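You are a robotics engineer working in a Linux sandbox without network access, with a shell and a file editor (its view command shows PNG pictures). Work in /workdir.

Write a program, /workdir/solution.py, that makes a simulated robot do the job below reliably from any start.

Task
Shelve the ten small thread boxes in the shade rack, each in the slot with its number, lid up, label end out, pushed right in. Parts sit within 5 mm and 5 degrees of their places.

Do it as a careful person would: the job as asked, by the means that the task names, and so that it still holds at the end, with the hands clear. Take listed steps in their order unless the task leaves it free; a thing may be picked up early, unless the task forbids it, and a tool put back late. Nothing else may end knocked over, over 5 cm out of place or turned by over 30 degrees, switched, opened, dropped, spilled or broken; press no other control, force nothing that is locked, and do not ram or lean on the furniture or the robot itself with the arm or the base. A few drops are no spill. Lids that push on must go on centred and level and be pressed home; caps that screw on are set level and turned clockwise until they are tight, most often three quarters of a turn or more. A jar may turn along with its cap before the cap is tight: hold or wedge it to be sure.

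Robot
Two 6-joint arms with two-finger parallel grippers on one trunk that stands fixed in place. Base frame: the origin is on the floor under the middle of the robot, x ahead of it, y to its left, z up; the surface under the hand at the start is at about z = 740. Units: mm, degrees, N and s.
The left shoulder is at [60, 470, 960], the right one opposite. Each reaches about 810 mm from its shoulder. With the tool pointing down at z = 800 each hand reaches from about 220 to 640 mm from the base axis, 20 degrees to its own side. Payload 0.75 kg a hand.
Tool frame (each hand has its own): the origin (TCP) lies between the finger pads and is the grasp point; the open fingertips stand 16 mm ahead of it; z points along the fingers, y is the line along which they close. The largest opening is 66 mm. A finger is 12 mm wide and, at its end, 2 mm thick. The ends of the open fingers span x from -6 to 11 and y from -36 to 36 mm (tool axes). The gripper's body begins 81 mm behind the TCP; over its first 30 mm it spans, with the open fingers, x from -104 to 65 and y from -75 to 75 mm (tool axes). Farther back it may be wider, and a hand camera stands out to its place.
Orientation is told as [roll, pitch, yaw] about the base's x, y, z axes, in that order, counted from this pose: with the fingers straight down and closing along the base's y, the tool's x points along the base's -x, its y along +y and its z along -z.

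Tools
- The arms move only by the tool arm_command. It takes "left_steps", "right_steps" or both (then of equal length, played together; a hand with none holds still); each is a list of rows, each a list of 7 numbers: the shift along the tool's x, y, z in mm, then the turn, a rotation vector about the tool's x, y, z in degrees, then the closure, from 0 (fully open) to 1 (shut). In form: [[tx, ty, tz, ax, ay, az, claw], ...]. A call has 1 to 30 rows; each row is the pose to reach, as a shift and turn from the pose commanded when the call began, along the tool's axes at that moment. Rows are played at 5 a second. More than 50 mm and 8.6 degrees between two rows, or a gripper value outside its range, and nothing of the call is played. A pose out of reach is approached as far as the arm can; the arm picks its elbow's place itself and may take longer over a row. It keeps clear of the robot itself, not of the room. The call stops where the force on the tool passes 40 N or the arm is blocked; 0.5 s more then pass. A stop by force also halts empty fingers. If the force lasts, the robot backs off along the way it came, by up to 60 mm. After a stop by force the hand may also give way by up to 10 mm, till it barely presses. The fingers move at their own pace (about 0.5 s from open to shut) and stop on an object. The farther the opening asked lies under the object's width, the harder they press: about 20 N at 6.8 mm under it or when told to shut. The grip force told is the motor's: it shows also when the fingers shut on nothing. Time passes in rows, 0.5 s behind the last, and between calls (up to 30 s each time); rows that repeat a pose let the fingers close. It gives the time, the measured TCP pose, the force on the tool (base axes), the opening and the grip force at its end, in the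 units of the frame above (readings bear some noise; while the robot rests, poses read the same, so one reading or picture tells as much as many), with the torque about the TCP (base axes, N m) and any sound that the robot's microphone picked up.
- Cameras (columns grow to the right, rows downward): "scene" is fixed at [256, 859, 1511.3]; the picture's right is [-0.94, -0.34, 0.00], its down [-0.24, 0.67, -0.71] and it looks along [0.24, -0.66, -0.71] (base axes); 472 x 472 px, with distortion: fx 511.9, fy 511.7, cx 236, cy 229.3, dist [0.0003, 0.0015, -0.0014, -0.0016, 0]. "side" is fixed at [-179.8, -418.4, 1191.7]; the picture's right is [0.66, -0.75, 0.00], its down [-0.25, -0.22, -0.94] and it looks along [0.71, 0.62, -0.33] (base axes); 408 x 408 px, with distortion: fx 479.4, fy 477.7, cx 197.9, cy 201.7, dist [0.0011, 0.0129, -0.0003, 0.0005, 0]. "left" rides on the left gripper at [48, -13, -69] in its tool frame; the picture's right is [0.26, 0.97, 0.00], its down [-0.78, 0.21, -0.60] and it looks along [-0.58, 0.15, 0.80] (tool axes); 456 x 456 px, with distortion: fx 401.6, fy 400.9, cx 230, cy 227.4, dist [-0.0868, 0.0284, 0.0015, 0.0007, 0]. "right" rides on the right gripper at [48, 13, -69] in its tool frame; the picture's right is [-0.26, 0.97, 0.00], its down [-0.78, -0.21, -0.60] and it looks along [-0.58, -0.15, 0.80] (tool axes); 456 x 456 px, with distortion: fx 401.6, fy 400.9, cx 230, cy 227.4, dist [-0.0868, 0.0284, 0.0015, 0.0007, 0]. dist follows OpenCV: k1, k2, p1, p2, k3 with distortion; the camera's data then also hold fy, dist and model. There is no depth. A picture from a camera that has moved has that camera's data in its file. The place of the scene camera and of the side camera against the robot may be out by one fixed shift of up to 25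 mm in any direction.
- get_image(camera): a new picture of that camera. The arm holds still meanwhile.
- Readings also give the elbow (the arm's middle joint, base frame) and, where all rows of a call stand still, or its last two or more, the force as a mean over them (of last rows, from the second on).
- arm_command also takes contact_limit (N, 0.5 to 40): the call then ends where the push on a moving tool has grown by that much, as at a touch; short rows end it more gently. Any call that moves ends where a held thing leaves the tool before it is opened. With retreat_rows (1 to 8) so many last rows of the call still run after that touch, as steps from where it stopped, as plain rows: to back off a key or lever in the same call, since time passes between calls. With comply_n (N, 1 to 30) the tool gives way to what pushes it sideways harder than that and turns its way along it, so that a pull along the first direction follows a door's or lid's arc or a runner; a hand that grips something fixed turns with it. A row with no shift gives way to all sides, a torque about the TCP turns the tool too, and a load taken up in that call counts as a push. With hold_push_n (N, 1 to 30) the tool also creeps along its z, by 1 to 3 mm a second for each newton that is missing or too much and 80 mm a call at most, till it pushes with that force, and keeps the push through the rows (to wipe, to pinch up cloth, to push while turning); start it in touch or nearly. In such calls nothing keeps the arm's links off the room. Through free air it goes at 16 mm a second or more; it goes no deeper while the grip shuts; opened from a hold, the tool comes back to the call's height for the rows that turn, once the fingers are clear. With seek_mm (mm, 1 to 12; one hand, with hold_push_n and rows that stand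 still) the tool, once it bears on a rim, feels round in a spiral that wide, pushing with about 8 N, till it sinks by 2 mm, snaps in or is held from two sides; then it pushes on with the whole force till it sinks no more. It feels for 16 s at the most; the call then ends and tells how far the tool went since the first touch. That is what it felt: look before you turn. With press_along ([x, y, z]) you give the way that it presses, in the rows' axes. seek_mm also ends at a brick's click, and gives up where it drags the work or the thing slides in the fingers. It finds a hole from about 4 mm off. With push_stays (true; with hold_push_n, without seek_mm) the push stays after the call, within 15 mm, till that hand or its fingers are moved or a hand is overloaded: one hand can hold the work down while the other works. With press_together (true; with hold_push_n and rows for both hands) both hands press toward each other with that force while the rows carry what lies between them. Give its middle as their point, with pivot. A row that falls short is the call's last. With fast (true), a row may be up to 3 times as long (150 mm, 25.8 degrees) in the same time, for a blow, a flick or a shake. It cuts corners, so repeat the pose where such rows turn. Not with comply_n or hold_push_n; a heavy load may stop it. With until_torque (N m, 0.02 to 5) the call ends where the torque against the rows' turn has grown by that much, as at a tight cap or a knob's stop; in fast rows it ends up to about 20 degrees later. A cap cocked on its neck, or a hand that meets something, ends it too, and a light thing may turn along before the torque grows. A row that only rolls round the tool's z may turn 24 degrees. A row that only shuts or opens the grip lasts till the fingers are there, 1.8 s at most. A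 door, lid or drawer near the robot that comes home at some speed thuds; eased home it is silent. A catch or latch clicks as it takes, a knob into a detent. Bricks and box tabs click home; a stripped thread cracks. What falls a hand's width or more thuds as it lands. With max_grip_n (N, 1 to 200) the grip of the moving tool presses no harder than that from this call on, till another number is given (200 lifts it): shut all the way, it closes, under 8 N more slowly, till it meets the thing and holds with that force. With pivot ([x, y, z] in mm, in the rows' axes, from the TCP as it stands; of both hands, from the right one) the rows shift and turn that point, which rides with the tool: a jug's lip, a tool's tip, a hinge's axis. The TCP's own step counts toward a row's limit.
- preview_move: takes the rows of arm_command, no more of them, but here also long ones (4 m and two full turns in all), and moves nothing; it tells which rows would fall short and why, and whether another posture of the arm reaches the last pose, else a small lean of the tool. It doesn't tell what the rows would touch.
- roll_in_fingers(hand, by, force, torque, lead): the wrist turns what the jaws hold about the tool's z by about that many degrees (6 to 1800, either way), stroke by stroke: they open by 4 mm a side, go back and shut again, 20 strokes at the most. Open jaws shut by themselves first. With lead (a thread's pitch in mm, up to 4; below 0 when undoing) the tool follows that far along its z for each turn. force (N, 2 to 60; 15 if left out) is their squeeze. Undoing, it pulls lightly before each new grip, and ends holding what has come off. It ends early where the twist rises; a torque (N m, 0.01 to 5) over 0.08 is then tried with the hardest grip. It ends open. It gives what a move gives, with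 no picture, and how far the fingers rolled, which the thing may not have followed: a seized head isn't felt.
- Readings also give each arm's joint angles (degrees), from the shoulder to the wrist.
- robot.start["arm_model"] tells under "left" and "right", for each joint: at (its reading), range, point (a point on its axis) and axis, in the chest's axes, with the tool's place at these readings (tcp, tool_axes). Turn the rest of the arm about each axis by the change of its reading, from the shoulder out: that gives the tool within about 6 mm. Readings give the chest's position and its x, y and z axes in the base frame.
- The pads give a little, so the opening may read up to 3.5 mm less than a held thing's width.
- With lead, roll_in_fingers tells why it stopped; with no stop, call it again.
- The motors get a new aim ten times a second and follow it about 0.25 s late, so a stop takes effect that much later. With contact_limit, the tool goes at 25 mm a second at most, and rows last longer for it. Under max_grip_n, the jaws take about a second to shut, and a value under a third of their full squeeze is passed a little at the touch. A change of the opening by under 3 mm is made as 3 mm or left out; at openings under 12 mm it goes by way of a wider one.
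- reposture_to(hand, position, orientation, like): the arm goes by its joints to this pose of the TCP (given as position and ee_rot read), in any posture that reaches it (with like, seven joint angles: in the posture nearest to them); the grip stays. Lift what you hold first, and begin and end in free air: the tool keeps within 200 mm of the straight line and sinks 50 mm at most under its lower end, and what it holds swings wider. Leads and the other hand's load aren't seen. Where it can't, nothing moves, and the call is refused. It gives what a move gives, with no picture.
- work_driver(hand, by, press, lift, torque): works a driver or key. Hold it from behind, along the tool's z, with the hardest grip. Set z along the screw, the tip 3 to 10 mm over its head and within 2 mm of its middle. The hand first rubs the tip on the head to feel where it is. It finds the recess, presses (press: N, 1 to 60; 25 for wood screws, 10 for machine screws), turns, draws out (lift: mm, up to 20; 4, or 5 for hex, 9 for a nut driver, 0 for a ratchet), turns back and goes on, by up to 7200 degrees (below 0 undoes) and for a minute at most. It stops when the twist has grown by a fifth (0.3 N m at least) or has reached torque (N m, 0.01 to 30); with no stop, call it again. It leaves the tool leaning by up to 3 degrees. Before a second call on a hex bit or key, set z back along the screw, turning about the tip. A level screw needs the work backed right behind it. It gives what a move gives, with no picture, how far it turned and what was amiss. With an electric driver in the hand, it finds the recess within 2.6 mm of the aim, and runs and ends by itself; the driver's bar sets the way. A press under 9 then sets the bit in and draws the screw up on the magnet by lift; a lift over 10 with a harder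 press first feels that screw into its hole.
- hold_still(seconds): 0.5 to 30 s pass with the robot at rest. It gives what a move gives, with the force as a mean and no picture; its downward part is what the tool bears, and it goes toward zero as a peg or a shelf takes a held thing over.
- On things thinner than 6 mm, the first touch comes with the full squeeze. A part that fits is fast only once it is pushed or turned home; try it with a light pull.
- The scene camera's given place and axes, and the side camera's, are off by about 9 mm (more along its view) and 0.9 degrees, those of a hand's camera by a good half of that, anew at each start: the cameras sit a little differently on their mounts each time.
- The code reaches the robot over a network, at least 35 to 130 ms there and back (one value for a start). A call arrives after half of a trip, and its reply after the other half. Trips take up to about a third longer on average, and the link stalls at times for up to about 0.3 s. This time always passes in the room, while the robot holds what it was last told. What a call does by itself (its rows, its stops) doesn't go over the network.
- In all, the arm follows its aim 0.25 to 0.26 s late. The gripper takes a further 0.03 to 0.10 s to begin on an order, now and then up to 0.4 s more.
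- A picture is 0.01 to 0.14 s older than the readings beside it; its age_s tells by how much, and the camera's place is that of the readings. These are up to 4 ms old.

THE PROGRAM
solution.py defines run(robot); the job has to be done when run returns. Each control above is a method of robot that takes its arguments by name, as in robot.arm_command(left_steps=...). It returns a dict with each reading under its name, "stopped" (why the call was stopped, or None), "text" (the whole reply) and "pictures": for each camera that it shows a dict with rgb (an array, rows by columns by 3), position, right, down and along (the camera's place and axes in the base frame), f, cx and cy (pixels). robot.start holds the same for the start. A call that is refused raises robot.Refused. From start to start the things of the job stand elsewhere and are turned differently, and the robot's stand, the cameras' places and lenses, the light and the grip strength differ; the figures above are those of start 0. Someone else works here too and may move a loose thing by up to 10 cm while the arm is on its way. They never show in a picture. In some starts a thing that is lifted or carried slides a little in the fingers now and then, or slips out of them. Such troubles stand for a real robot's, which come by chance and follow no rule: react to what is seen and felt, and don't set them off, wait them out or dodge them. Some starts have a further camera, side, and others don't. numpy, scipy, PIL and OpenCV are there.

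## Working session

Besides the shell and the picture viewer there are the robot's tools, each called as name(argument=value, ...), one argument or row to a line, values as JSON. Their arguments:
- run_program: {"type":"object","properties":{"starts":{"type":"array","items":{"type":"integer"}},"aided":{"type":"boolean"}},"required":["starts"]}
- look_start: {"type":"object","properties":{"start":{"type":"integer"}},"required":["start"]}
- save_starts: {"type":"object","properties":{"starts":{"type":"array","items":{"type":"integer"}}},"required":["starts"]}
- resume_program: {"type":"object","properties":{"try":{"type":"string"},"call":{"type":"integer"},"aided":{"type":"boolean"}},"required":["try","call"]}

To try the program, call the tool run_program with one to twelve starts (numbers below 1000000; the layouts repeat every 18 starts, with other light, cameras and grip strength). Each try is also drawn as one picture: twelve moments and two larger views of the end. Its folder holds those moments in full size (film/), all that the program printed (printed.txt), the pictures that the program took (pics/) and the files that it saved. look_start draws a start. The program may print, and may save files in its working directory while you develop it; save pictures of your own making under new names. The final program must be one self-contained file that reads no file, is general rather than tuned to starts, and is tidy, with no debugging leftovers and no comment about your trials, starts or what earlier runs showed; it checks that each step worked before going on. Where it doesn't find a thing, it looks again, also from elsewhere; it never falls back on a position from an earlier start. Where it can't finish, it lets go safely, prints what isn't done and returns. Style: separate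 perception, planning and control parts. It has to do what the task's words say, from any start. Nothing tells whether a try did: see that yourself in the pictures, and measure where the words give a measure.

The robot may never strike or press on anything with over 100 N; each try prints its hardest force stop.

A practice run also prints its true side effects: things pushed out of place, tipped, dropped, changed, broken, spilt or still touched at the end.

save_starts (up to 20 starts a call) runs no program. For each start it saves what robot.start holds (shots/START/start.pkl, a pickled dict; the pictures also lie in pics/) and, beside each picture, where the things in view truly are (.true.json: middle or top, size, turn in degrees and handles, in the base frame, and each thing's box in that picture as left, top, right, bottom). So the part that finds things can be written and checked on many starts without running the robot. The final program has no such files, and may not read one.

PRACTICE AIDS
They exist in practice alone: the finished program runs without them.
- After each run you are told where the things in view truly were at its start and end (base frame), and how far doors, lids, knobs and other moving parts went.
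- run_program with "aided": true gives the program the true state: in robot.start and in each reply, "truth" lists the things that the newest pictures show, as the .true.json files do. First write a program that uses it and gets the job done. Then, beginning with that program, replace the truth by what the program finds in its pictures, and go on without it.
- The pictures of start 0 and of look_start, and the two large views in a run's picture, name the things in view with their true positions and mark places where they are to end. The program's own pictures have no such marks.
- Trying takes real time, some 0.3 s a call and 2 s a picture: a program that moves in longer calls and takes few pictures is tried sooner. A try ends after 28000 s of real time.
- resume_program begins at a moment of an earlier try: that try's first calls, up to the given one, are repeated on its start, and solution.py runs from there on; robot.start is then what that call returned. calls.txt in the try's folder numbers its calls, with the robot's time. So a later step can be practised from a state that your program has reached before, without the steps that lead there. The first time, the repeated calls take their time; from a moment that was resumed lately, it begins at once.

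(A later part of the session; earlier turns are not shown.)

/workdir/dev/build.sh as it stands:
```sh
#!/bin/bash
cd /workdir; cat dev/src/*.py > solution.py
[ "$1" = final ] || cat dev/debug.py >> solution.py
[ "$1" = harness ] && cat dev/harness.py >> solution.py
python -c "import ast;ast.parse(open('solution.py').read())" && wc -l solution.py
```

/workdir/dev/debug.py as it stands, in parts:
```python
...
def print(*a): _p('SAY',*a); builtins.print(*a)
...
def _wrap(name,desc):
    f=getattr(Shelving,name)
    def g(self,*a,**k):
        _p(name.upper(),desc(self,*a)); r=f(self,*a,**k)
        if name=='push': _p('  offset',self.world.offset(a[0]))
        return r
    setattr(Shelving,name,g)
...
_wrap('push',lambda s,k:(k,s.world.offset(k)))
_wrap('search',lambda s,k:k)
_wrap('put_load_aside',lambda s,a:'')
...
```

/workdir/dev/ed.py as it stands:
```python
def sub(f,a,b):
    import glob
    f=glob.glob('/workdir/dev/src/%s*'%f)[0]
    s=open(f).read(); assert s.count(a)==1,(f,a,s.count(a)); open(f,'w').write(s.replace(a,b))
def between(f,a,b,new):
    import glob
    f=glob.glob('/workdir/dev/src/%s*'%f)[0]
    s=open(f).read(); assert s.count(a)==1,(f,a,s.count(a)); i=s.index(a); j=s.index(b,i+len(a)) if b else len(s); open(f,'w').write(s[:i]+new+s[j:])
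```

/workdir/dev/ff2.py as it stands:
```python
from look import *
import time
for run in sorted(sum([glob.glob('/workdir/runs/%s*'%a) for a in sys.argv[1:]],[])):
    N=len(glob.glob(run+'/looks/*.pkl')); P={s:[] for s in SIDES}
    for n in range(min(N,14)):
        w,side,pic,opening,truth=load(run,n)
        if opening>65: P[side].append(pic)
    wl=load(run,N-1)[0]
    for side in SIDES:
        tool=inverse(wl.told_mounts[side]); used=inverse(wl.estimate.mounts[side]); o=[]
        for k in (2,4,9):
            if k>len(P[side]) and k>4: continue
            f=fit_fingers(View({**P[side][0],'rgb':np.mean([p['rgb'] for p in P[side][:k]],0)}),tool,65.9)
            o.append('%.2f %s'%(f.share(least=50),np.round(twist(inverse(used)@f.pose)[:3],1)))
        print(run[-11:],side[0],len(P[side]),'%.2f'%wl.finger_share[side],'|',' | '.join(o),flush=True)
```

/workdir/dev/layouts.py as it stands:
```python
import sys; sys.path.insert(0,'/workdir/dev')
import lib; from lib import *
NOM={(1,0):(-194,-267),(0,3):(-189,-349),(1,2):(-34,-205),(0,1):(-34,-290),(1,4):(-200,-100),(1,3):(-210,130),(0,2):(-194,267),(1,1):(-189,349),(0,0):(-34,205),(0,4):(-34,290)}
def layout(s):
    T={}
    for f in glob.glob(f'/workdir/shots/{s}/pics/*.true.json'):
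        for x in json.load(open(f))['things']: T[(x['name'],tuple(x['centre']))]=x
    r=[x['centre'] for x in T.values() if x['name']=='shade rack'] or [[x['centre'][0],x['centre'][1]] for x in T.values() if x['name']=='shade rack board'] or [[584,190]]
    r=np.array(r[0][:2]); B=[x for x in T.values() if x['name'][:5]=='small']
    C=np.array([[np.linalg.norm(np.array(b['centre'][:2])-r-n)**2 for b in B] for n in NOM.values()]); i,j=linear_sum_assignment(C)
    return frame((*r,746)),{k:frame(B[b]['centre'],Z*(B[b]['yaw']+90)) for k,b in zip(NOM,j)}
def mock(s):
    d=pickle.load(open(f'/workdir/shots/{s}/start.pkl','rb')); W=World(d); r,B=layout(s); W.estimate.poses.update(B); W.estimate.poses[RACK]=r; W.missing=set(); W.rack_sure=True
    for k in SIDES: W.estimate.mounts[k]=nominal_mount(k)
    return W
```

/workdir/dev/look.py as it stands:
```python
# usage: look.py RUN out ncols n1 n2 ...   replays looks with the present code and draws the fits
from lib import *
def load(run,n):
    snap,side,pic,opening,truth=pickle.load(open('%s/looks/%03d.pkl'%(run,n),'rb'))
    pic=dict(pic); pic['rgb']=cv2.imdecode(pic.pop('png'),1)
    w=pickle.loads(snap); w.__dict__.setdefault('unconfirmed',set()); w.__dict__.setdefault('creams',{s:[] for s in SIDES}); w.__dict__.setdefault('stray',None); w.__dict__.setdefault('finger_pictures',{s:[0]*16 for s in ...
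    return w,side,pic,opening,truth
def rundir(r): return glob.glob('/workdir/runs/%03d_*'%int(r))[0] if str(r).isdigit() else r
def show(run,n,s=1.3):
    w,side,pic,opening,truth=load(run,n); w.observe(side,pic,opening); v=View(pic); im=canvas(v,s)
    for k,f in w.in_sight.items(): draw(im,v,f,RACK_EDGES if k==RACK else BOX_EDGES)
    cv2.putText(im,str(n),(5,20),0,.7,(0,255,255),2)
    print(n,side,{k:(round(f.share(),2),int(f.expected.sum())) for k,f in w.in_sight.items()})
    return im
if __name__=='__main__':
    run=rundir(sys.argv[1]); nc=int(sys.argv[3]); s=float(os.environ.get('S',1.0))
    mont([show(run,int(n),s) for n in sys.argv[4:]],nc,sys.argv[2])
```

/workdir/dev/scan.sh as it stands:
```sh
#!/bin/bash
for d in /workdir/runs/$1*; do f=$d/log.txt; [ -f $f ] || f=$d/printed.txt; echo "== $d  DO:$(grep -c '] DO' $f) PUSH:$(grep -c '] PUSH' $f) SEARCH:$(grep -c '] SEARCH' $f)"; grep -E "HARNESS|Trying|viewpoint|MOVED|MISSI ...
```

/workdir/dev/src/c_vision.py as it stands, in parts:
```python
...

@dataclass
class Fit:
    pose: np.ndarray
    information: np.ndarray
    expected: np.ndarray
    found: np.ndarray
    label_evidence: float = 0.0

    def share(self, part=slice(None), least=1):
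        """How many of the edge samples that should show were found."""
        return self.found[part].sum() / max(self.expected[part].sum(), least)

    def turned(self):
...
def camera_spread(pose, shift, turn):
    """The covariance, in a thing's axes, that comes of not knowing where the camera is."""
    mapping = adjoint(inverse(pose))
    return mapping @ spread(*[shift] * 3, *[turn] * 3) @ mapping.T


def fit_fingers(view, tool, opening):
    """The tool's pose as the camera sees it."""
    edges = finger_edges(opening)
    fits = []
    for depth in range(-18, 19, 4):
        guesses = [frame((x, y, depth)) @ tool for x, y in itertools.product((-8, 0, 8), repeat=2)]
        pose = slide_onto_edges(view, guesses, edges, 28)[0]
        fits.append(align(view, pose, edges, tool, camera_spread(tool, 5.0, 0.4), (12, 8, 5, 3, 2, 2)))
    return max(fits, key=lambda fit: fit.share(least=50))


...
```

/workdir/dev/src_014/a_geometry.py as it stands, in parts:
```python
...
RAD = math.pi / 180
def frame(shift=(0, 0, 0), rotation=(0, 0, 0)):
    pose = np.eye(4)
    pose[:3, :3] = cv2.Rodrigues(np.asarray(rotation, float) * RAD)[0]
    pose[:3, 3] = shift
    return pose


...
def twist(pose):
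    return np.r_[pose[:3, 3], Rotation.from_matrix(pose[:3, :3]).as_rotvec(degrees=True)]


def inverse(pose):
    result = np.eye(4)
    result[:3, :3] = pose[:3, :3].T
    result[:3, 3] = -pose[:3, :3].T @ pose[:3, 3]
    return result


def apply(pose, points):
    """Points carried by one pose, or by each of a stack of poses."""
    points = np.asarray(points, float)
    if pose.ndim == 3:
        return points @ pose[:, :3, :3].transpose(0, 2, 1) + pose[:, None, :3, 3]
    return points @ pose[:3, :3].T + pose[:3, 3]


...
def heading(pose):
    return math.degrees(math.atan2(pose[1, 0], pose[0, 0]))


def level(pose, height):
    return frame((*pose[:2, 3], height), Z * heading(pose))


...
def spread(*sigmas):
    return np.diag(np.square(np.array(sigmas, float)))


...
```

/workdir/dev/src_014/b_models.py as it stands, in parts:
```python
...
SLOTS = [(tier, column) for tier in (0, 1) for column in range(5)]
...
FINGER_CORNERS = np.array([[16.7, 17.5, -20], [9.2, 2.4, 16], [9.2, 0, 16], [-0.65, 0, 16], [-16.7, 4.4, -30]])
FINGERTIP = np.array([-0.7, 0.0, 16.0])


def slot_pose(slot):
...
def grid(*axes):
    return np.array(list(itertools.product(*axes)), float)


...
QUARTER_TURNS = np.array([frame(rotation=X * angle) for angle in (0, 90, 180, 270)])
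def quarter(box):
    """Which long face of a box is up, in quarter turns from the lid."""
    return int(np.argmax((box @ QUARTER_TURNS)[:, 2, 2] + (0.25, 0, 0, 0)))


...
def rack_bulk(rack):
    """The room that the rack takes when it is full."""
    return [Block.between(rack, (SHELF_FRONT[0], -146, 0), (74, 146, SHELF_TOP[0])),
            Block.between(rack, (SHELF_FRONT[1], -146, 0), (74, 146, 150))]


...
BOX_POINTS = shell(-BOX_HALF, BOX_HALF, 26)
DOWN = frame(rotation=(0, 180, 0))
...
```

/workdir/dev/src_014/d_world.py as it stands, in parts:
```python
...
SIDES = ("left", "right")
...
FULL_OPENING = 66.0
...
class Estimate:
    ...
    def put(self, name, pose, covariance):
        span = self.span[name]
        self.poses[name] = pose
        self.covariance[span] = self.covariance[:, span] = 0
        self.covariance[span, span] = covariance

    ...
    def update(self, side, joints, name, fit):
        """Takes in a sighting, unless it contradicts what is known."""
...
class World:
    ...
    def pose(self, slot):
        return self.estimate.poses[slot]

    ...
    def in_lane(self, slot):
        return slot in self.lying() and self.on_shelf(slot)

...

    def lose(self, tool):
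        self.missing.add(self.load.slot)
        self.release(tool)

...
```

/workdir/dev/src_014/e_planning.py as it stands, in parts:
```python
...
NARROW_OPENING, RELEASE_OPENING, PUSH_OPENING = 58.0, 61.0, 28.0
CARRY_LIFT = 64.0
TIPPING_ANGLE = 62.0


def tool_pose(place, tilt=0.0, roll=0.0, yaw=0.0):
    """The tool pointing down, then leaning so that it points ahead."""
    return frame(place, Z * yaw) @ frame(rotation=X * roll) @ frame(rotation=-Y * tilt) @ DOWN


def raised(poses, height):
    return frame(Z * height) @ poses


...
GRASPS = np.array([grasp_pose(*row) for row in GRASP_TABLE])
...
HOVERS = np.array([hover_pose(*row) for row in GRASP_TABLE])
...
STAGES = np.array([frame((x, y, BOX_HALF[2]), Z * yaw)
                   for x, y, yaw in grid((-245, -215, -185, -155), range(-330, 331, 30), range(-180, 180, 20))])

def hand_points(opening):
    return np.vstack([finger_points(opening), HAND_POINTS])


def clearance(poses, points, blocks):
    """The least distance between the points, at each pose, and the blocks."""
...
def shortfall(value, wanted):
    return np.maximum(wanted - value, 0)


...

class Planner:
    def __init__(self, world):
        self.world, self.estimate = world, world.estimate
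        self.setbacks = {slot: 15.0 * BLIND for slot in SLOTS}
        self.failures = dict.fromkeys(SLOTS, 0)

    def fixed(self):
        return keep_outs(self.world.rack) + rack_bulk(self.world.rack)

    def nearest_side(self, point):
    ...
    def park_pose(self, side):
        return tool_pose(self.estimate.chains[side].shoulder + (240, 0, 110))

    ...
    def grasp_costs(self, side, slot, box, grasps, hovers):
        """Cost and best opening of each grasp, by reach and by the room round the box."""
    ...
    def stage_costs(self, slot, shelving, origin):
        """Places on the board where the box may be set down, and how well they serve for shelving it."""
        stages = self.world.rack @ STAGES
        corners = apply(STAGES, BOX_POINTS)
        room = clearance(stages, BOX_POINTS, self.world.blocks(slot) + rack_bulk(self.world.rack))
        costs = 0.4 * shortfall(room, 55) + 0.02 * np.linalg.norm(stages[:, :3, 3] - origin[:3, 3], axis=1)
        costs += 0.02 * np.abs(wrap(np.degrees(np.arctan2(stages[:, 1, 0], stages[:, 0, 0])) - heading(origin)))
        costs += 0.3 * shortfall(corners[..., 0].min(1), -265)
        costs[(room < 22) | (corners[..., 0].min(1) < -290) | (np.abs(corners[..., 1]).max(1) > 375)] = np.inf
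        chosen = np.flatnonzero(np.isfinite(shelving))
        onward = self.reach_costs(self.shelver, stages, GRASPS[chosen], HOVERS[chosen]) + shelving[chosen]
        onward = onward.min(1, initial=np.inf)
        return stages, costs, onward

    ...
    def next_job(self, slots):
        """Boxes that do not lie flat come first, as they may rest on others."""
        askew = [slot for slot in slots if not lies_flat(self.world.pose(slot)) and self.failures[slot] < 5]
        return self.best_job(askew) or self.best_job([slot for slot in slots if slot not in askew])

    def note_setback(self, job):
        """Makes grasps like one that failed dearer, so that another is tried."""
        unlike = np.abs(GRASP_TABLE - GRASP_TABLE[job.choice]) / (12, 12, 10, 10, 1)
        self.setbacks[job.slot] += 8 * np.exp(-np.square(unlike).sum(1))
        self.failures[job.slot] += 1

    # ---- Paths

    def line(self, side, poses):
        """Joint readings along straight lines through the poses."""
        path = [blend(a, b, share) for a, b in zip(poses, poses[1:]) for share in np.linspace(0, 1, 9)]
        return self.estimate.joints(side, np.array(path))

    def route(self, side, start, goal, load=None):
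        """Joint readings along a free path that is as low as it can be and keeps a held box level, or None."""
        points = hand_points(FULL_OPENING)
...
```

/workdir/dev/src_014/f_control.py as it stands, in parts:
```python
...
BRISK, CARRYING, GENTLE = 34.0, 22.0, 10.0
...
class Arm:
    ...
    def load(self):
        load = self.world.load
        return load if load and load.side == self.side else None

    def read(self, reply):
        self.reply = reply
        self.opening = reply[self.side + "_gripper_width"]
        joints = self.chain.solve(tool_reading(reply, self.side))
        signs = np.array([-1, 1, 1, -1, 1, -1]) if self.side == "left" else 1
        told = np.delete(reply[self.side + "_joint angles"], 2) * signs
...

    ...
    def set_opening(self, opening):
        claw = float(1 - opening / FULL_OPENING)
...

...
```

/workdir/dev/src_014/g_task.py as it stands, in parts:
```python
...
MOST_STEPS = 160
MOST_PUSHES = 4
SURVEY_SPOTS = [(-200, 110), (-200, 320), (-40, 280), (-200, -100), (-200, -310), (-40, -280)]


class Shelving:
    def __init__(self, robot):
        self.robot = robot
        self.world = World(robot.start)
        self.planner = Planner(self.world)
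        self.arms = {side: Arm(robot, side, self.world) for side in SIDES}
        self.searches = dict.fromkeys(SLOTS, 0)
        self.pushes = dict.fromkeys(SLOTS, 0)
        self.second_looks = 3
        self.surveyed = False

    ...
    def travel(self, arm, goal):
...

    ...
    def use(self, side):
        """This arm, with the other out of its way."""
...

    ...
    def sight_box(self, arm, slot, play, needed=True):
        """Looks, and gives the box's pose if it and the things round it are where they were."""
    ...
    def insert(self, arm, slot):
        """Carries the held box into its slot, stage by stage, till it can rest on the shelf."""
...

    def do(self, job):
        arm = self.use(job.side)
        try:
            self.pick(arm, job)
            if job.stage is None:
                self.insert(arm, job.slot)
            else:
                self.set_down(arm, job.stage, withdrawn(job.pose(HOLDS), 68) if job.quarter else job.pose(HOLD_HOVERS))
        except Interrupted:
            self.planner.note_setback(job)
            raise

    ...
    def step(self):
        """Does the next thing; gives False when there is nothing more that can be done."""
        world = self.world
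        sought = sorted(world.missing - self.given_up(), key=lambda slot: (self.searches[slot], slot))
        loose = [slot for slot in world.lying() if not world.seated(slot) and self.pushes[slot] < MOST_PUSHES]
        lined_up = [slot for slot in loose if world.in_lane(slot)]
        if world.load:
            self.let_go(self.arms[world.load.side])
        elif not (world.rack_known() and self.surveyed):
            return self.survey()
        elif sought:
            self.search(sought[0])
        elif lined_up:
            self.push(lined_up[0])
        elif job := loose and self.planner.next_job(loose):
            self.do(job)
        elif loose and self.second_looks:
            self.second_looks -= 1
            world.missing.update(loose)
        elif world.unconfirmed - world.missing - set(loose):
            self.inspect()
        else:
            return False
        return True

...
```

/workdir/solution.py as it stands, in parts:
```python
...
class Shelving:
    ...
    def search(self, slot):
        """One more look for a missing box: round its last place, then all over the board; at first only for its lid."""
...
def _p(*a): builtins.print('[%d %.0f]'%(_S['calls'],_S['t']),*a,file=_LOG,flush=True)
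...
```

View /workdir/v/ff.png

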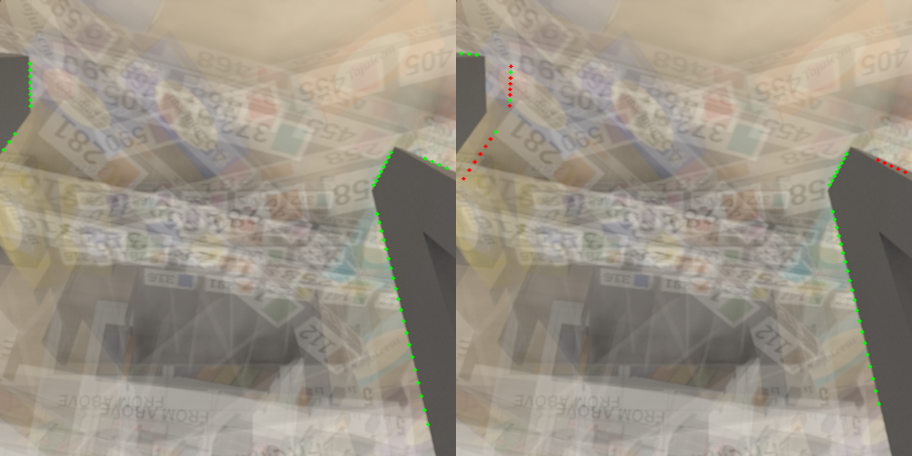

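```bash
cd /workdir/dev; export OMP_NUM_THREADS=1 OPENBLAS_NUM_THREADS=1; cat > /tmp/e.py <<'EOF'
import sys; sys.path.insert(0,'/workdir/dev')
from ed import *
sub('c','for depth in range(-18, 19, 4):','for depth in range(-30, 31, 3):')
sub('c','camera_spread(tool, 5.0, 0.4)','camera_spread(tool, 8.0, 0.4)')

sub('b','''FINGERTIP = np.array([-0.7, 0.0, 16.0])
''','''FINGERTIP = np.array([-0.7, 0.0, 16.0])
FINGER_HEEL = np.array([9.2, 0.0, 16.0])
''')
sub('d','''    def lose(self, tool):''','''    def slide(self, slot, shift):
        """Expects a box to have gone along with the fingertips on its lid; it has to be found there."""
        self.estimate.put(slot, frame(shift) @ self.pose(slot), spread(12, 12, 1, 1, 1, 8))
        self.missing.add(slot)

    def lose(self, tool):''')
sub('e','''TIPPING_ANGLE = 62.0
''','''TIPPING_ANGLE = 62.0
''')
sub('e','''def hand_points(opening):''','''# Ways to set both fingertips on top of a box, in the axes of its upper face.
PRESS_TABLE = grid((-40, -20, 0, 20, 40), range(0, 61, 10), range(0, 360, 20))
PRESSES = np.array([tool_pose(X * along, tilt, yaw=yaw) @ frame(-FINGER_HEEL) for along, tilt, yaw in PRESS_TABLE])


def hand_points(opening):''')
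sub('e','''class Planner:
''','''@dataclass
class Drag:
    """A box to be drawn over the board under the fingertips, which press on it from this pose."""
    cost: float
    slot: tuple
    side: str
    press: np.ndarray
    shift: np.ndarray


class Planner:
''')
sub('e','''        stages = self.world.rack @ STAGES
        corners = apply(STAGES, BOX_POINTS)
''','''        stages = self.world.rack @ STAGES
        corners = apply(STAGES, BOX_POINTS)
''')
sub('e','''    # ---- Paths
''','''    # ---- Freeing a box that cannot be grasped

    def drag_goals(self, slot):
        """Cost and shift of each free way over the board, by how well the box can be grasped at its end."""
        box, rack = self.world.pose(slot), self.world.rack
        turn, blocks = QUARTER_TURNS[quarter(box)], self.world.blocks(slot) + rack_bulk(rack)
        for bearing, distance in grid(range(0, 360, 20), (50, 90, 130)):
            shift = frame(rotation=Z * (heading(box) + bearing))[:3, 0] * distance
            way = np.array([frame(shift * share) @ box for share in np.linspace(0, 1, 9)])
            room = clearance(way, BOX_POINTS, blocks)
            x, y, _ = apply(inverse(rack), way[-1, :3, 3])
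            if room[1:].min() > min(room[0] - 0.5, 10) and -230 < x < 10 and abs(y) < 345:
                grasping = min(self.grasp_costs(side, slot, way[-1], turn @ GRASPS[::5], turn @ HOVERS[::5])[0].min()
                               for side in SIDES)
                crosswise = abs(math.sin(bearing * RAD))
                yield min(grasping, 60 + x / 5) + distance / 25 + 8 * crosswise + shortfall(room[-1], 35) / 3, shift

    def drag(self, side, slot, shift):
        """The best way for this hand to draw a box by this shift."""
        box, blocks = self.world.pose(slot), self.fixed() + self.world.blocks(slot)
        presses = level(box, apply(box, BOX_POINTS)[:, 2].max()) @ PRESSES
        tools = np.array([frame(shift * share + Z * rise) @ presses
                          for share, rise in ((0, 50), (0, -10), (0.5, -10), (1, -10), (1, 50))])
        joints = self.estimate.joints(side, tools)
        margin = self.estimate.chains[side].margin(joints).min(0)
        costs = shortfall(margin, 10) + 0.1 * np.abs(PRESS_TABLE[:, 0]) + 0.15 * np.abs(PRESS_TABLE[:, 1] - 10)
        usable = (margin > 0) & (np.ptp(joints, axis=0).max(-1) < 60)
        room = np.full(len(presses), -1.0)
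        room[usable] = np.min([clearance(poses[usable], hand_points(opening), blocks) for poses, opening
                               in zip(tools, (FULL_OPENING, *[PUSH_OPENING] * 3, FULL_OPENING))], axis=0)
        costs = np.where(room > 5, costs + shortfall(room, 15), np.inf)
        return Drag(costs.min(), slot, side, presses[costs.argmin()], shift)

    def next_drag(self, slots):
        options = []
        for slot in (slot for slot in slots if abs(self.world.pose(slot)[2, 0]) < 0.15):
            for cost, shift in sorted(self.drag_goals(slot), key=lambda goal: goal[0])[:6]:
                drags = [self.drag(side, slot, shift) for side in SIDES]
                options += [(cost + drag.cost, drag) for drag in drags if np.isfinite(drag.cost)]
        return min(options, key=lambda option: option[0])[1] if options else None

    # ---- Paths
''')
sub('g','''MOST_PUSHES = 4
''','''MOST_PUSHES = 4
PRESS_DEPTHS = (7, 10, 13, 16)
''')
sub('g','''        self.second_looks = 3
''','''        self.drags = dict.fromkeys(SLOTS, 0)
        self.second_looks = 3
''')
sub('g','''    def do(self, job):''','''    def drag(self, plan):
        """Draws a box to where it can be grasped, with the fingertips on its top; each new try presses harder."""
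        slot, depth = plan.slot, PRESS_DEPTHS[self.drags[plan.slot]]
        self.drags[slot] += 1
        arm, above, pressing = self.use(plan.side), raised(plan.press, 50), raised(plan.press, -depth)
        self.travel(arm, above)
        self.sight_box(arm, slot, 5, needed=False)
        arm.set_opening(PUSH_OPENING)
        self.line(arm, [raised(plan.press, 12)], GENTLE * 1.5, 2.5)
        try:
            self.line(arm, [pressing], GENTLE / 2, touching=True)
            self.line(arm, [frame(plan.shift) @ pressing], GENTLE, touching=True)
        finally:
            shift = (arm.pose - plan.press)[:3, 3] * (X + Y)
            self.world.slide(slot, shift)
            self.line(arm, [frame(shift) @ above], GENTLE * 1.5, touching=True)

    def do(self, job):''')
sub('g','''        lined_up = [slot for slot in loose if world.in_lane(slot)]
''','''        lined_up = [slot for slot in loose if world.in_lane(slot)]
        movable = [slot for slot in loose if self.drags[slot] < len(PRESS_DEPTHS)]
''')
sub('g','''        elif loose and self.second_looks:''','''        elif plan := self.planner.next_drag(movable):
            self.drag(plan)
        elif loose and self.second_looks:''')
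s=open('/workdir/dev/debug.py').read()
s=s.replace("_wrap('search',","_wrap('drag',lambda s,p:(p.side,p.slot,'%.0f'%p.cost,twist(inverse(s.world.pose(p.slot))@p.press@DOWN),p.shift,twist(inverse(s.world.rack)@s.world.pose(p.slot))))\n_wrap('search',")
open('/workdir/dev/debug.py','w').write(s)
EOF
python /tmp/e.py; sed -i 's/HARNESS|/HARNESS|DRAG|/' scan.sh; cat > mv2.py <<'EOF'
from layouts import *
import time
for s,B in pickle.load(open(sys.argv[1],'rb'))[::int(sys.argv[2])]:
    W=mock(s); P=Planner(W); W.missing=set(SLOTS)-set(B); W.estimate.poses.update(B); k=list(B)[0]
    o=[s,k,twist(inverse(W.rack)@W.pose(k))[[0,1,5]].round()]
    for it in range(4):
        t=time.time(); d=P.next_drag(list(B)); t=time.time()-t
        if d is None: o.append('NODRAG'); break
        i=np.abs(level(W.pose(k),788)@PRESSES-d.press).sum((1,2)).argmin()
        r=P.route(d.side,P.park_pose(d.side),raised(d.press,50))
        o+=[d.side[0],'%.0f'%d.cost,PRESS_TABLE[i],d.shift[:2].round(),'%.0fs'%t,'NOROUTE' if r is None else '']
        W.estimate.poses[k]=frame(d.shift)@W.pose(k); j=P.next_job(list(B))
        if j: o.append('job %.0f'%j.cost); break
    print(*o,flush=True)
EOF
python mv2.py /tmp/bad0.pkl 3 > /tmp/a.txt 2>&1 & python mv2.py /tmp/bad1.pkl 3 > /tmp/b.txt 2>&1; wait; cat /tmp/a.txt /tmp/b.txt | tr -s ' '; python ff2.py 014 013_start26 | awk '{print}' | cut -c1-110
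```

```text
0 (0, 0) [ 28. 178. 179.] l 5 [ 20. 30. 100.] [-84. 32.] 2s job 23
0 (0, 1) [ 69. -288. -41.] r 8 [ 0. 40. 60.] [-90. 2.] 0s job 44
0 (1, 2) [ 11. -182. -1.] r 13 [-20. 60. 60.] [-85. -29.] 1s job 13
1 (1, 2) [ 18. -180. -1.] NODRAG
3 (0, 1) [ -9. -349. -69.] r 4 [ 0. 30. 100.] [-59. 68.] 0s job 56
3 (0, 1) [ -11. -311. -69.] r 5 [ 0. 40. 100.] [-79. 44.] 0s job 21
3 (1, 1) [-143. 373. 1.] l 0 [ 0. 10. 80.] [-84. -32.] 2s job 3
3 (1, 2) [ 27. -263. -1.] r 16 [-40. 50. 20.] [-90. 2.] 0s job 41
4 (0, 1) [ 68. -287. -8.] l 15 [-40. 50. 340.] [-89. 13.] 0s job 15
4 (0, 1) [ 46. -298. -8.] l 13 [-40. 50. 340.] [-50. 7.] 0s job 27
4 (1, 2) [ -5. -234. -93.] l 8 [20. 50. 80.] [-34. -37.] 1s job 47
4 (1, 2) [ 5. -235. -93.] l 10 [20. 50. 80.] [-34. -37.] 1s job 50
5 (1, 2) [ 13. -179. -1.] r 14 [-40. 50. 80.] [-85. -29.] 1s job 2
5 (1, 2) [ 32. -193. -1.] r 11 [-40. 40. 60.] [-47. -16.] 1s job 11
6 (0, 0) [ 29. 200. 179.] l 2 [ 0. 20. 120.] [-47. 18.] 2s job 33
6 (1, 2) [ 33. -179. -1.] r 25 [-40. 60. 60.] [-39. -31.] 0s job 21
7 (0, 0) [ 26. 193. 179.] l 3 [ 0. 30. 120.] [-47. 18.] 2s job 34
7 (1, 2) [ 24. -185. -1.] r 12 [-20. 50. 60.] [-47. -16.] 0s job 30
8 (0, 0) [ 19. 179. 179.] l 4 [ 20. 20. 100.] [-84. 32.] 3s job 20
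8 (0, 0) [ 31. 204. 179.] l 2 [ 0. 20. 120.] [-90. 2.] 2s job 23
9 (0, 1) [ 36. -339. -40.] r 7 [ 0. 50. 60.] [-38. 32.] 0s job 20
10 (0, 1) [ 34. -321. -37.] r 4 [ 0. 40. 60.] [-72. 54.] 0s job 10
10 (1, 2) [ 11. -184. -1.] r 17 [-20. 60. 60.] [-47. -16.] 1s job 6
11 (0, 0) [ 26. 198. 179.] l 2 [ 0. 20. 120.] [-47. 18.] 2s job 32
11 (1, 2) [ 30. -205. -1.] r 10 [-20. 40. 40.] [-50. 1.] 0s job 42
12 (1, 2) [ 29. -185. -1.] r 8 [ 0. 50. 60.] [-85. -29.] 1s job 25
13 (1, 2) [ 33. -197. -1.] r 17 [-40. 60. 60.] [-47. -16.] 0s job 14
13 (1, 2) [ 25. -218. -1.] r 14 [-40. 40. 40.] [-50. 1.] 0s job 11
13 (1, 2) [ 30. -183. -1.] r 20 [-40. 60. 60.] [-47. -16.] 0s job 13
14 (1, 1) [-110. 374. 1.] l 0 [ 0. 10. 80.] [-84. -32.] 2s job 9
15 (0, 0) [ 25. 200. 179.] l 2 [ 0. 20. 120.] [-50. 1.] 2s job 35
15 (0, 4) [-47. 375. 1.] l 0 [ 0. 10. 80.] [-84. -32.] 2s job 8
16 (0, 0) [ 28. 187. 179.] l 4 [ 20. 20. 100.] [-47. 18.] 2s job 40
16 (0, 4) [-52. 372. 1.] l 0 [ 0. 10. 80.] [-84. -32.] 3s job 3
16 (1, 2) [ 20. -199. -1.] r 8 [-40. 40. 40.] [-50. 1.] 1s job 7
17 (1, 2) [ 31. -186. -1.] r 13 [-40. 60. 60.] [-85. -29.] 0s job 27
013_start26 l 11 0.77 | 0.92 [-1.7  3.3  5.6] | 0.96 [-1.7  3.3  5.6] | 1.00 [-1.7  3.3  5.6]
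013_start26 r 3 0.99 | 1.00 [ 0. -0.  0.] | 1.00 [ 0. -0. -0.]
014_start36 l 11 0.98 | 0.98 [ 0.1 -0.  -0.3] | 1.00 [ 0.1 -0.  -0.3] | 1.00 [ 0.1 -0.  -0.3]
014_start36 r 3 0.98 | 1.00 [ 0.1  0.  -0.2] | 1.00 [ 0.1  0.  -0.2]
014_start37 l 12 1.00 | 0.96 [-0. -0. -0.] | 1.00 [ 0.  0. -0.] | 1.00 [-0.  0.  0.]
014_start37 r 2 1.00 | 1.00 [-0.  0. -0.] | 1.00 [-0.  0. -0.]
014_start38 l 11 0.99 | 0.97 [ 0.1 -0.  -0.2] | 0.99 [ 0.1 -0.  -0.2] | 1.00 [ 0.1 -0.  -0.2]
014_start38 r 3 1.00 | 0.98 [ 0.1  0.  -0.1] | 1.00 [ 0.1  0.  -0.1]
014_start39 l 11 0.97 | 0.97 [ 0.1 -0.  -0.1] | 0.99 [ 0.1 -0.  -0.2] | 1.00 [ 0.1 -0.  -0.1]
014_start39 r 3 0.98 | 0.96 [ 0.1  0.  -0.2] | 0.95 [ 0.1  0.  -0.2]
014_start40 l 12 0.98 | 0.98 [ 0.1 -0.  -0.1] | 1.00 [ 0.1 -0.  -0.1] | 1.00 [ 0.1 -0.  -0.1]
014_start40 r 2 1.00 | 1.00 [ 0.1  0.  -0.1] | 1.00 [ 0.1  0.  -0.1]
014_start41 l 11 1.00 | 0.86 [ 0.  -0.  -0.1] | 0.96 [ 0.1 -0.  -0.2] | 1.00 [ 0.1 -0.  -0.1]
014_start41 r 3 0.97 | 1.00 [ 0.1  0.  -0.1] | 1.00 [ 0.1  0.  -0.1]
014_start42 l 11 0.86 | 0.86 [ 0.  0. -0.] | 0.86 [ 0. -0. -0.] | 0.86 [ 0. -0. -0.]
014_start42 r 3 1.00 | 1.00 [ 0.  0. -0.] | 0.99 [-0.  0.  0.]
014_start43 l 11 0.99 | 0.96 [ 0.  -0.  -0.1] | 0.99 [ 0.1 -0.  -0.1] | 1.00 [ 0.  -0.  -0.1]
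014_start43 r 3 0.99 | 0.99 [ 0.1  0.  -0.1] | 0.96 [ 0.1  0.  -0.1]
014_start44 l 11 0.97 | 0.88 [ 0.1 -0.1 -0.1] | 0.88 [ 0.1 -0.  -0.2] | 1.00 [ 0.1 -0.  -0.1]
014_start44 r 3 1.00 | 1.00 [ 0.1  0.  -0.1] | 1.00 [ 0.1  0.  -0.1]
014_start45 l 12 0.98 | 0.95 [ 0.1 -0.1 -0.3] | 1.00 [ 0.1 -0.  -0.3] | 1.00 [ 0.1 -0.  -0.3]
014_start45 r 2 0.98 | 1.00 [ 0.1  0.  -0.3] | 1.00 [ 0.1  0.  -0.3]
014_start46 l 11 0.97 | 0.97 [ 0.1 -0.  -0.3] | 1.00 [ 0.1 -0.  -0.3] | 1.00 [ 0.1 -0.  -0.2]
014_start46 r 3 1.00 | 0.95 [ 0.1 -0.  -0.3] | 0.95 [ 0.1  0.  -0.3]
014_start47 l 11 0.97 | 0.95 [ 0.1 -0.  -0.2] | 1.00 [ 0.1 -0.  -0.1] | 1.00 [ 0.1 -0.  -0.1]
014_start47 r 3 0.99 | 0.99 [ 0.1  0.  -0.1] | 0.99 [ 0.1  0.  -0.1]
```

```bash
cd /workdir/dev; ./build.sh
```

```text
2200 solution.py
```

run_program(
  starts=[44],
)

```text
start 44: the program ran to its end; ended at 886 s after 446 calls; force stops 0; side effects: none; picture: runs/015_start44/film.png
truly, at the start (base frame, mm): small thread box middle [340.0, -127.0, 767.0], turned -90.0 degrees; small thread box middle [345.0, 489.0, 767.0], turned -89.0 degrees; small thread box middle [500.0, -65.0, 767.0], turned -91.0 degrees; small thread box middle [328.0, 254.0, 767.0], turned 155.0 degrees; small thread box middle [294.0, 23.0, 767.0], turned 13.0 degrees; small thread box middle [500.0, 345.0, 767.0], turned 89.0 degrees; small thread box middle [493.0, -185.0, 767.0], turned 31.0 degrees; small thread box middle [340.0, 407.0, 767.0], turned -90.0 degrees; small thread box middle [345.0, -209.0, 767.0], turned 91.0 degrees; small thread box middle [535.0, 436.0, 767.0], turned -59.0 degrees; shade rack middle [534.0, 140.0, 821.0], turned -90.0 degrees; shade rack board middle [535.0, 140.0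, 743.0], turned -90.0 degrees; new drive wheel middle [485.0, -480.0, 768.0], turned 0.0 degrees; peg block middle [485.0, -480.0, 753.0], turned -90.0 degrees; leaflet middle [734.0, 140.0, 879.0], turned -90.0 degrees
truly, at the end (base frame, mm): small thread box middle [545.0, 251.0, 867.0], turned -90.0 degrees; small thread box middle [545.0, 197.0, 867.0], turned -90.0 degrees; small thread box middle [545.0, 140.0, 867.0], turned -90.0 degrees; small thread box middle [545.0, 85.0, 867.0], turned -90.0 degrees; small thread box middle [545.0, 28.0, 867.0], turned -90.0 degrees; small thread box middle [545.0, 252.0, 801.0], turned -90.0 degrees; small thread box middle [545.0, 195.0, 801.0], turned -90.0 degrees; small thread box middle [545.0, 139.0, 801.0], turned -90.0 degrees; small thread box middle [545.0, 83.0, 801.0], turned -90.0 degrees; small thread box middle [545.0, 29.0, 801.0], turned -90.0 degrees; orange banded cone middle [315.0, 577.0, 787.0], turned 70.0 degrees; purple banded cone middle [393.0, 577.0, 787.0], turned -150.0 degrees; pink banded cone middle [315.0, 655.0, 787.0], turned 0.0 degrees; knurled nut middle [505.0, -600.0, 825.0], turned -90.0 degrees; teal banded cone middle [393.0, 655.0, 787.0], turned 140.0 degrees; new drive wheel middle [485.0, -480.0, 768.0], turned 0.0 degrees
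Trying again: things are not where they were.
Trying again: the box slipped out.
```

```bash
cd /workdir/dev; ./scan.sh 015 | grep -vE "look [0-9] |look 1[01] |TEXT"; grep -A22 "] DRAG" ../runs/015_start44/log.txt | cut -c1-230
```

```text
== /workdir/runs/015_start44  DO:16 PUSH:10 SEARCH:2
[94 183] look 30 l MISSING {(0, 2)}
[96 185] SAY Trying again: things are not where they were.
[98 189] look 32 l MOVED 02[-40. -42.1 -0.2 -0.1 -0.1 -0.1] 
[409 817] STOPPED arm_command stopped in row 8 (right hand): the held thing left the tool; the commanded pose is now the measured one
[410 818] SAY Trying again: the box slipped out.
[413 822] look 116 r MOVED 12[-13.1 -2.6 -64.2 -0.3 -0.1 -3. ] 
```

```bash
cd /workdir/dev; cat > harness2.py <<'EOF'


# ---- practice harness: drags boxes into tight spots, to exercise the freeing code
_survey=Shelving.survey; _nj=Planner.next_job
_T=[(0,0),(1,2)]
def _hsurvey(self):
    r=_survey(self); w=self.world
    for k,goal in (((0,0),(24,181)),((1,2),(24,-182))):
        for _ in range(2):
            shift=(apply(w.rack,(*goal,0))-w.pose(k)[:3,3])*(X+Y)
            if np.linalg.norm(shift)<8: break
            d=min((self.planner.drag(s,k,shift) for s in SIDES),key=lambda d:d.cost)
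            _p('HARNESS',k,shift,d.cost)
            if not np.isfinite(d.cost): break
            try: self.drag(d)
            except Interrupted as e: _p('HARNESS fail',e)
            while k in w.missing and self.searches[k] is not None: self.search(k)
            _p('HARNESS now',twist(inverse(w.rack)@w.pose(k)))
        self.drags[k]=0
    return r
Shelving.survey=_hsurvey
def _hnj(self,slots):
    s=[k for k in slots if k in _T and self.failures[k]==0 and apply(inverse(self.world.rack),self.world.pose(k)[:3,3])[0]>-150]
    if not s: raise SystemExit
    return _nj(self,s)
Planner.next_job=_hnj
_work=Shelving.work
def _hwork(self):
    try: _work(self)
    except SystemExit: pass
Shelving.work=_hwork
Shelving.left_to_do=lambda self:[]
EOF
./build.sh; cat harness2.py >> ../solution.py
```

```text
2200 solution.py
```

run_program(
  starts=[8,2,16],
  aided=true,
)

```text
start 8: the program ran to its end; ended at 1731 s after 508 calls; force stops 4, the hardest at 41 N; side effects: none; picture: runs/016_start8/film.png
truly, at the start (base frame, mm): small thread box middle [340.0, -127.0, 767.0], turned -90.0 degrees; small thread box middle [345.0, 489.0, 767.0], turned -89.0 degrees; small thread box middle [500.0, -65.0, 767.0], turned -91.0 degrees; small thread box middle [328.0, 254.0, 767.0], turned 155.0 degrees; small thread box middle [294.0, 23.0, 767.0], turned 13.0 degrees; small thread box middle [500.0, 345.0, 767.0], turned 89.0 degrees; small thread box middle [493.0, -185.0, 767.0], turned 31.0 degrees; small thread box middle [340.0, 407.0, 767.0], turned -90.0 degrees; small thread box middle [345.0, -209.0, 767.0], turned 91.0 degrees; small thread box middle [535.0, 436.0, 767.0], turned -59.0 degrees; shade rack middle [534.0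, 140.0, 821.0], turned -90.0 degrees; shade rack board middle [535.0, 140.0, 743.0], turned -90.0 degrees; leaflet middle [734.0, 140.0, 879.0], turned -90.0 degrees
truly, at the end (base frame, mm): small thread box middle [352.0, -114.0, 767.0], turned -91.0 degrees; small thread box middle [360.0, 473.0, 767.0], turned -89.0 degrees; small thread box middle [546.0, 141.0, 867.0], turned -90.0 degrees; small thread box middle [340.0, 230.0, 767.0], turned 155.0 degrees; small thread box middle [338.0, 10.0, 767.0], turned 12.0 degrees; small thread box middle [404.0, 333.0, 767.0], turned 88.0 degrees; small thread box middle [508.0, -161.0, 767.0], turned 32.0 degrees; small thread box middle [356.0, 404.0, 767.0], turned -90.0 degrees; small thread box middle [360.0, -196.0, 767.0], turned 91.0 degrees; small thread box middle [545.0, 450.0, 767.0], turned -57.0 degrees; orange banded cone middle [315.0, 577.0, 787.0], turned 70.0 degrees; purple banded cone middle [393.0, 577.0, 787.0], turned -150.0 degrees; pink banded cone middle [315.0, 655.0, 787.0], turned 0.0 degrees; knurled nut middle [505.0, -600.0, 825.0], turned -90.0 degrees; teal banded cone middle [393.0, 655.0, 787.0], turned 140.0 degrees; new drive wheel middle [485.0, -480.0, 768.0], turned 0.0 degrees
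Trying again: stopped in row 10 (left hand): the force on the tool passed its limit at 41 N (the readings are from after the stop); the commanded pose is now the measured one.
Trying again: stopped in row 11 (left hand): the force on the tool passed its limit at 40 N (the readings are from after the stop); the commanded pose is now the measured one.
Trying again: stopped in row 9 (left hand): the force on the tool passed its limit at 40 N (the readings are from after the stop); the commanded pose is now the measured one.
Trying again: stopped in row 11 (left hand): the force on the tool passed its limit at 40 N (the readings are from after the stop); the commanded pose is now the measured one.

start 2: the program ran to its end; ended at 1562 s after 482 calls; force stops 0; side effects: none; picture: runs/016_start2/film.png
truly, at the start (base frame, mm): small thread box middle [390.0, -77.0, 767.0], turned -90.0 degrees; small thread box middle [343.0, 539.0, 767.0], turned -98.0 degrees; small thread box middle [550.0, -15.0, 767.0], turned -91.0 degrees; small thread box middle [340.0, 322.0, 767.0], turned -83.0 degrees; small thread box middle [341.0, 54.0, 767.0], turned -83.0 degrees; small thread box middle [550.0, 395.0, 767.0], turned 89.0 degrees; small thread box middle [529.0, -121.0, 767.0], turned -43.0 degrees; small thread box middle [359.0, 450.0, 767.0], turned 101.0 degrees; small thread box middle [413.0, -180.0, 767.0], turned -16.0 degrees; small thread box middle [550.0, 480.0, 767.0], turned -89.0 degrees; shade rack middle [584.0, 190.0, 821.0], turned -90.0 degrees; shade rack board middle [585.0, 190.0, 743.0], turned -90.0 degrees
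truly, at the end (base frame, mm): small thread box middle [396.0, -42.0, 767.0], turned -90.0 degrees; small thread box middle [369.0, 525.0, 767.0], turned -97.0 degrees; small thread box middle [588.0, 7.0, 767.0], turned -87.0 degrees; small thread box middle [371.0, 284.0, 767.0], turned -85.0 degrees; small thread box middle [415.0, 94.0, 767.0], turned -82.0 degrees; small thread box middle [549.0, 387.0, 767.0], turned 90.0 degrees; small thread box middle [568.0, -114.0, 767.0], turned -40.0 degrees; small thread box middle [379.0, 435.0, 767.0], turned 101.0 degrees; small thread box middle [467.0, -147.0, 767.0], turned -18.0 degrees; small thread box middle [582.0, 478.0, 767.0], turned -91.0 degrees; orange banded cone middle [365.0, 627.0, 787.0], turned 70.0 degrees; purple banded cone middle [443.0, 627.0, 787.0], turned -150.0 degrees; knurled nut middle [555.0, -550.0, 825.0], turned -90.0 degrees; pink banded cone middle [365.0, 705.0, 787.0], turned 0.0 degrees; cracked drive wheel middle [555.0, -550.0, 809.0], turned 0.0 degrees; new drive wheel middle [535.0, -430.0, 768.0], turned 0.0 degrees
Trying again: the box slipped out.

start 16: the program ran to its end; ended at 1608 s after 515 calls; force stops 4, the hardest at 45 N; side effects: none; picture: runs/016_start16/film.png
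truly, at the start (base frame, mm): small thread box middle [340.0, -27.0, 767.0], turned -90.0 degrees; small thread box middle [345.0, 589.0, 767.0], turned -89.0 degrees; small thread box middle [500.0, 35.0, 767.0], turned -91.0 degrees; small thread box middle [368.0, 363.0, 767.0], turned -95.0 degrees; small thread box middle [364.0, 115.0, 767.0], turned 173.0 degrees; small thread box middle [500.0, 445.0, 767.0], turned 89.0 degrees; small thread box middle [492.0, -90.0, 767.0], turned 136.0 degrees; small thread box middle [261.0, 470.0, 767.0], turned -1.0 degrees; small thread box middle [345.0, -109.0, 767.0], turned 91.0 degrees; small thread box middle [500.0, 530.0, 767.0], turned -89.0 degrees; shade rack middle [534.0, 240.0, 821.0], turned -90.0 degrees; shade rack board middle [535.0, 240.0, 743.0], turned -90.0 degrees
truly, at the end (base frame, mm): small thread box middle [356.0, -29.0, 767.0], turned -90.0 degrees; small thread box middle [459.0, 581.0, 767.0], turned -89.0 degrees; small thread box middle [546.0, 239.0, 867.0], turned -90.0 degrees; small thread box middle [342.0, 340.0, 767.0], turned -95.0 degrees; small thread box middle [374.0, 100.0, 767.0], turned 171.0 degrees; small thread box middle [327.0, 213.0, 767.0], turned 89.0 degrees; small thread box middle [522.0, -74.0, 767.0], turned 136.0 degrees; small thread box middle [307.0, 491.0, 767.0], turned -2.0 degrees; small thread box middle [360.0, -96.0, 767.0], turned 91.0 degrees; small thread box middle [405.0, 506.0, 767.0], turned -91.0 degrees; knurled nut middle [505.0, -500.0, 825.0], turned -90.0 degrees; cracked drive wheel middle [505.0, -500.0, 809.0], turned 0.0 degrees; orange banded cone middle [315.0, 677.0, 787.0], turned 70.0 degrees; new drive wheel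 middle [485.0, -380.0, 768.0], turned 0.0 degrees; purple banded cone middle [393.0, 677.0, 787.0], turned -150.0 degrees; bobbin winder middle [505.0, -550.0, 790.0], turned -90.0 degrees
Trying again: stopped in row 11 (left hand): the force on the tool passed its limit at 42 N (the readings are from after the stop); the commanded pose is now the measured one.
Trying again: stopped in row 9 (left hand): the force on the tool passed its limit at 40 N (the readings are from after the stop); the commanded pose is now the measured one.
Trying again: stopped in row 10 (left hand): the force on the tool passed its limit at 45 N (the readings are from after the stop); the commanded pose is now the measured one.
Trying again: stopped in row 10 (left hand): the force on the tool passed its limit at 43 N (the readings are from after the stop); the commanded pose is now the measured one.
```

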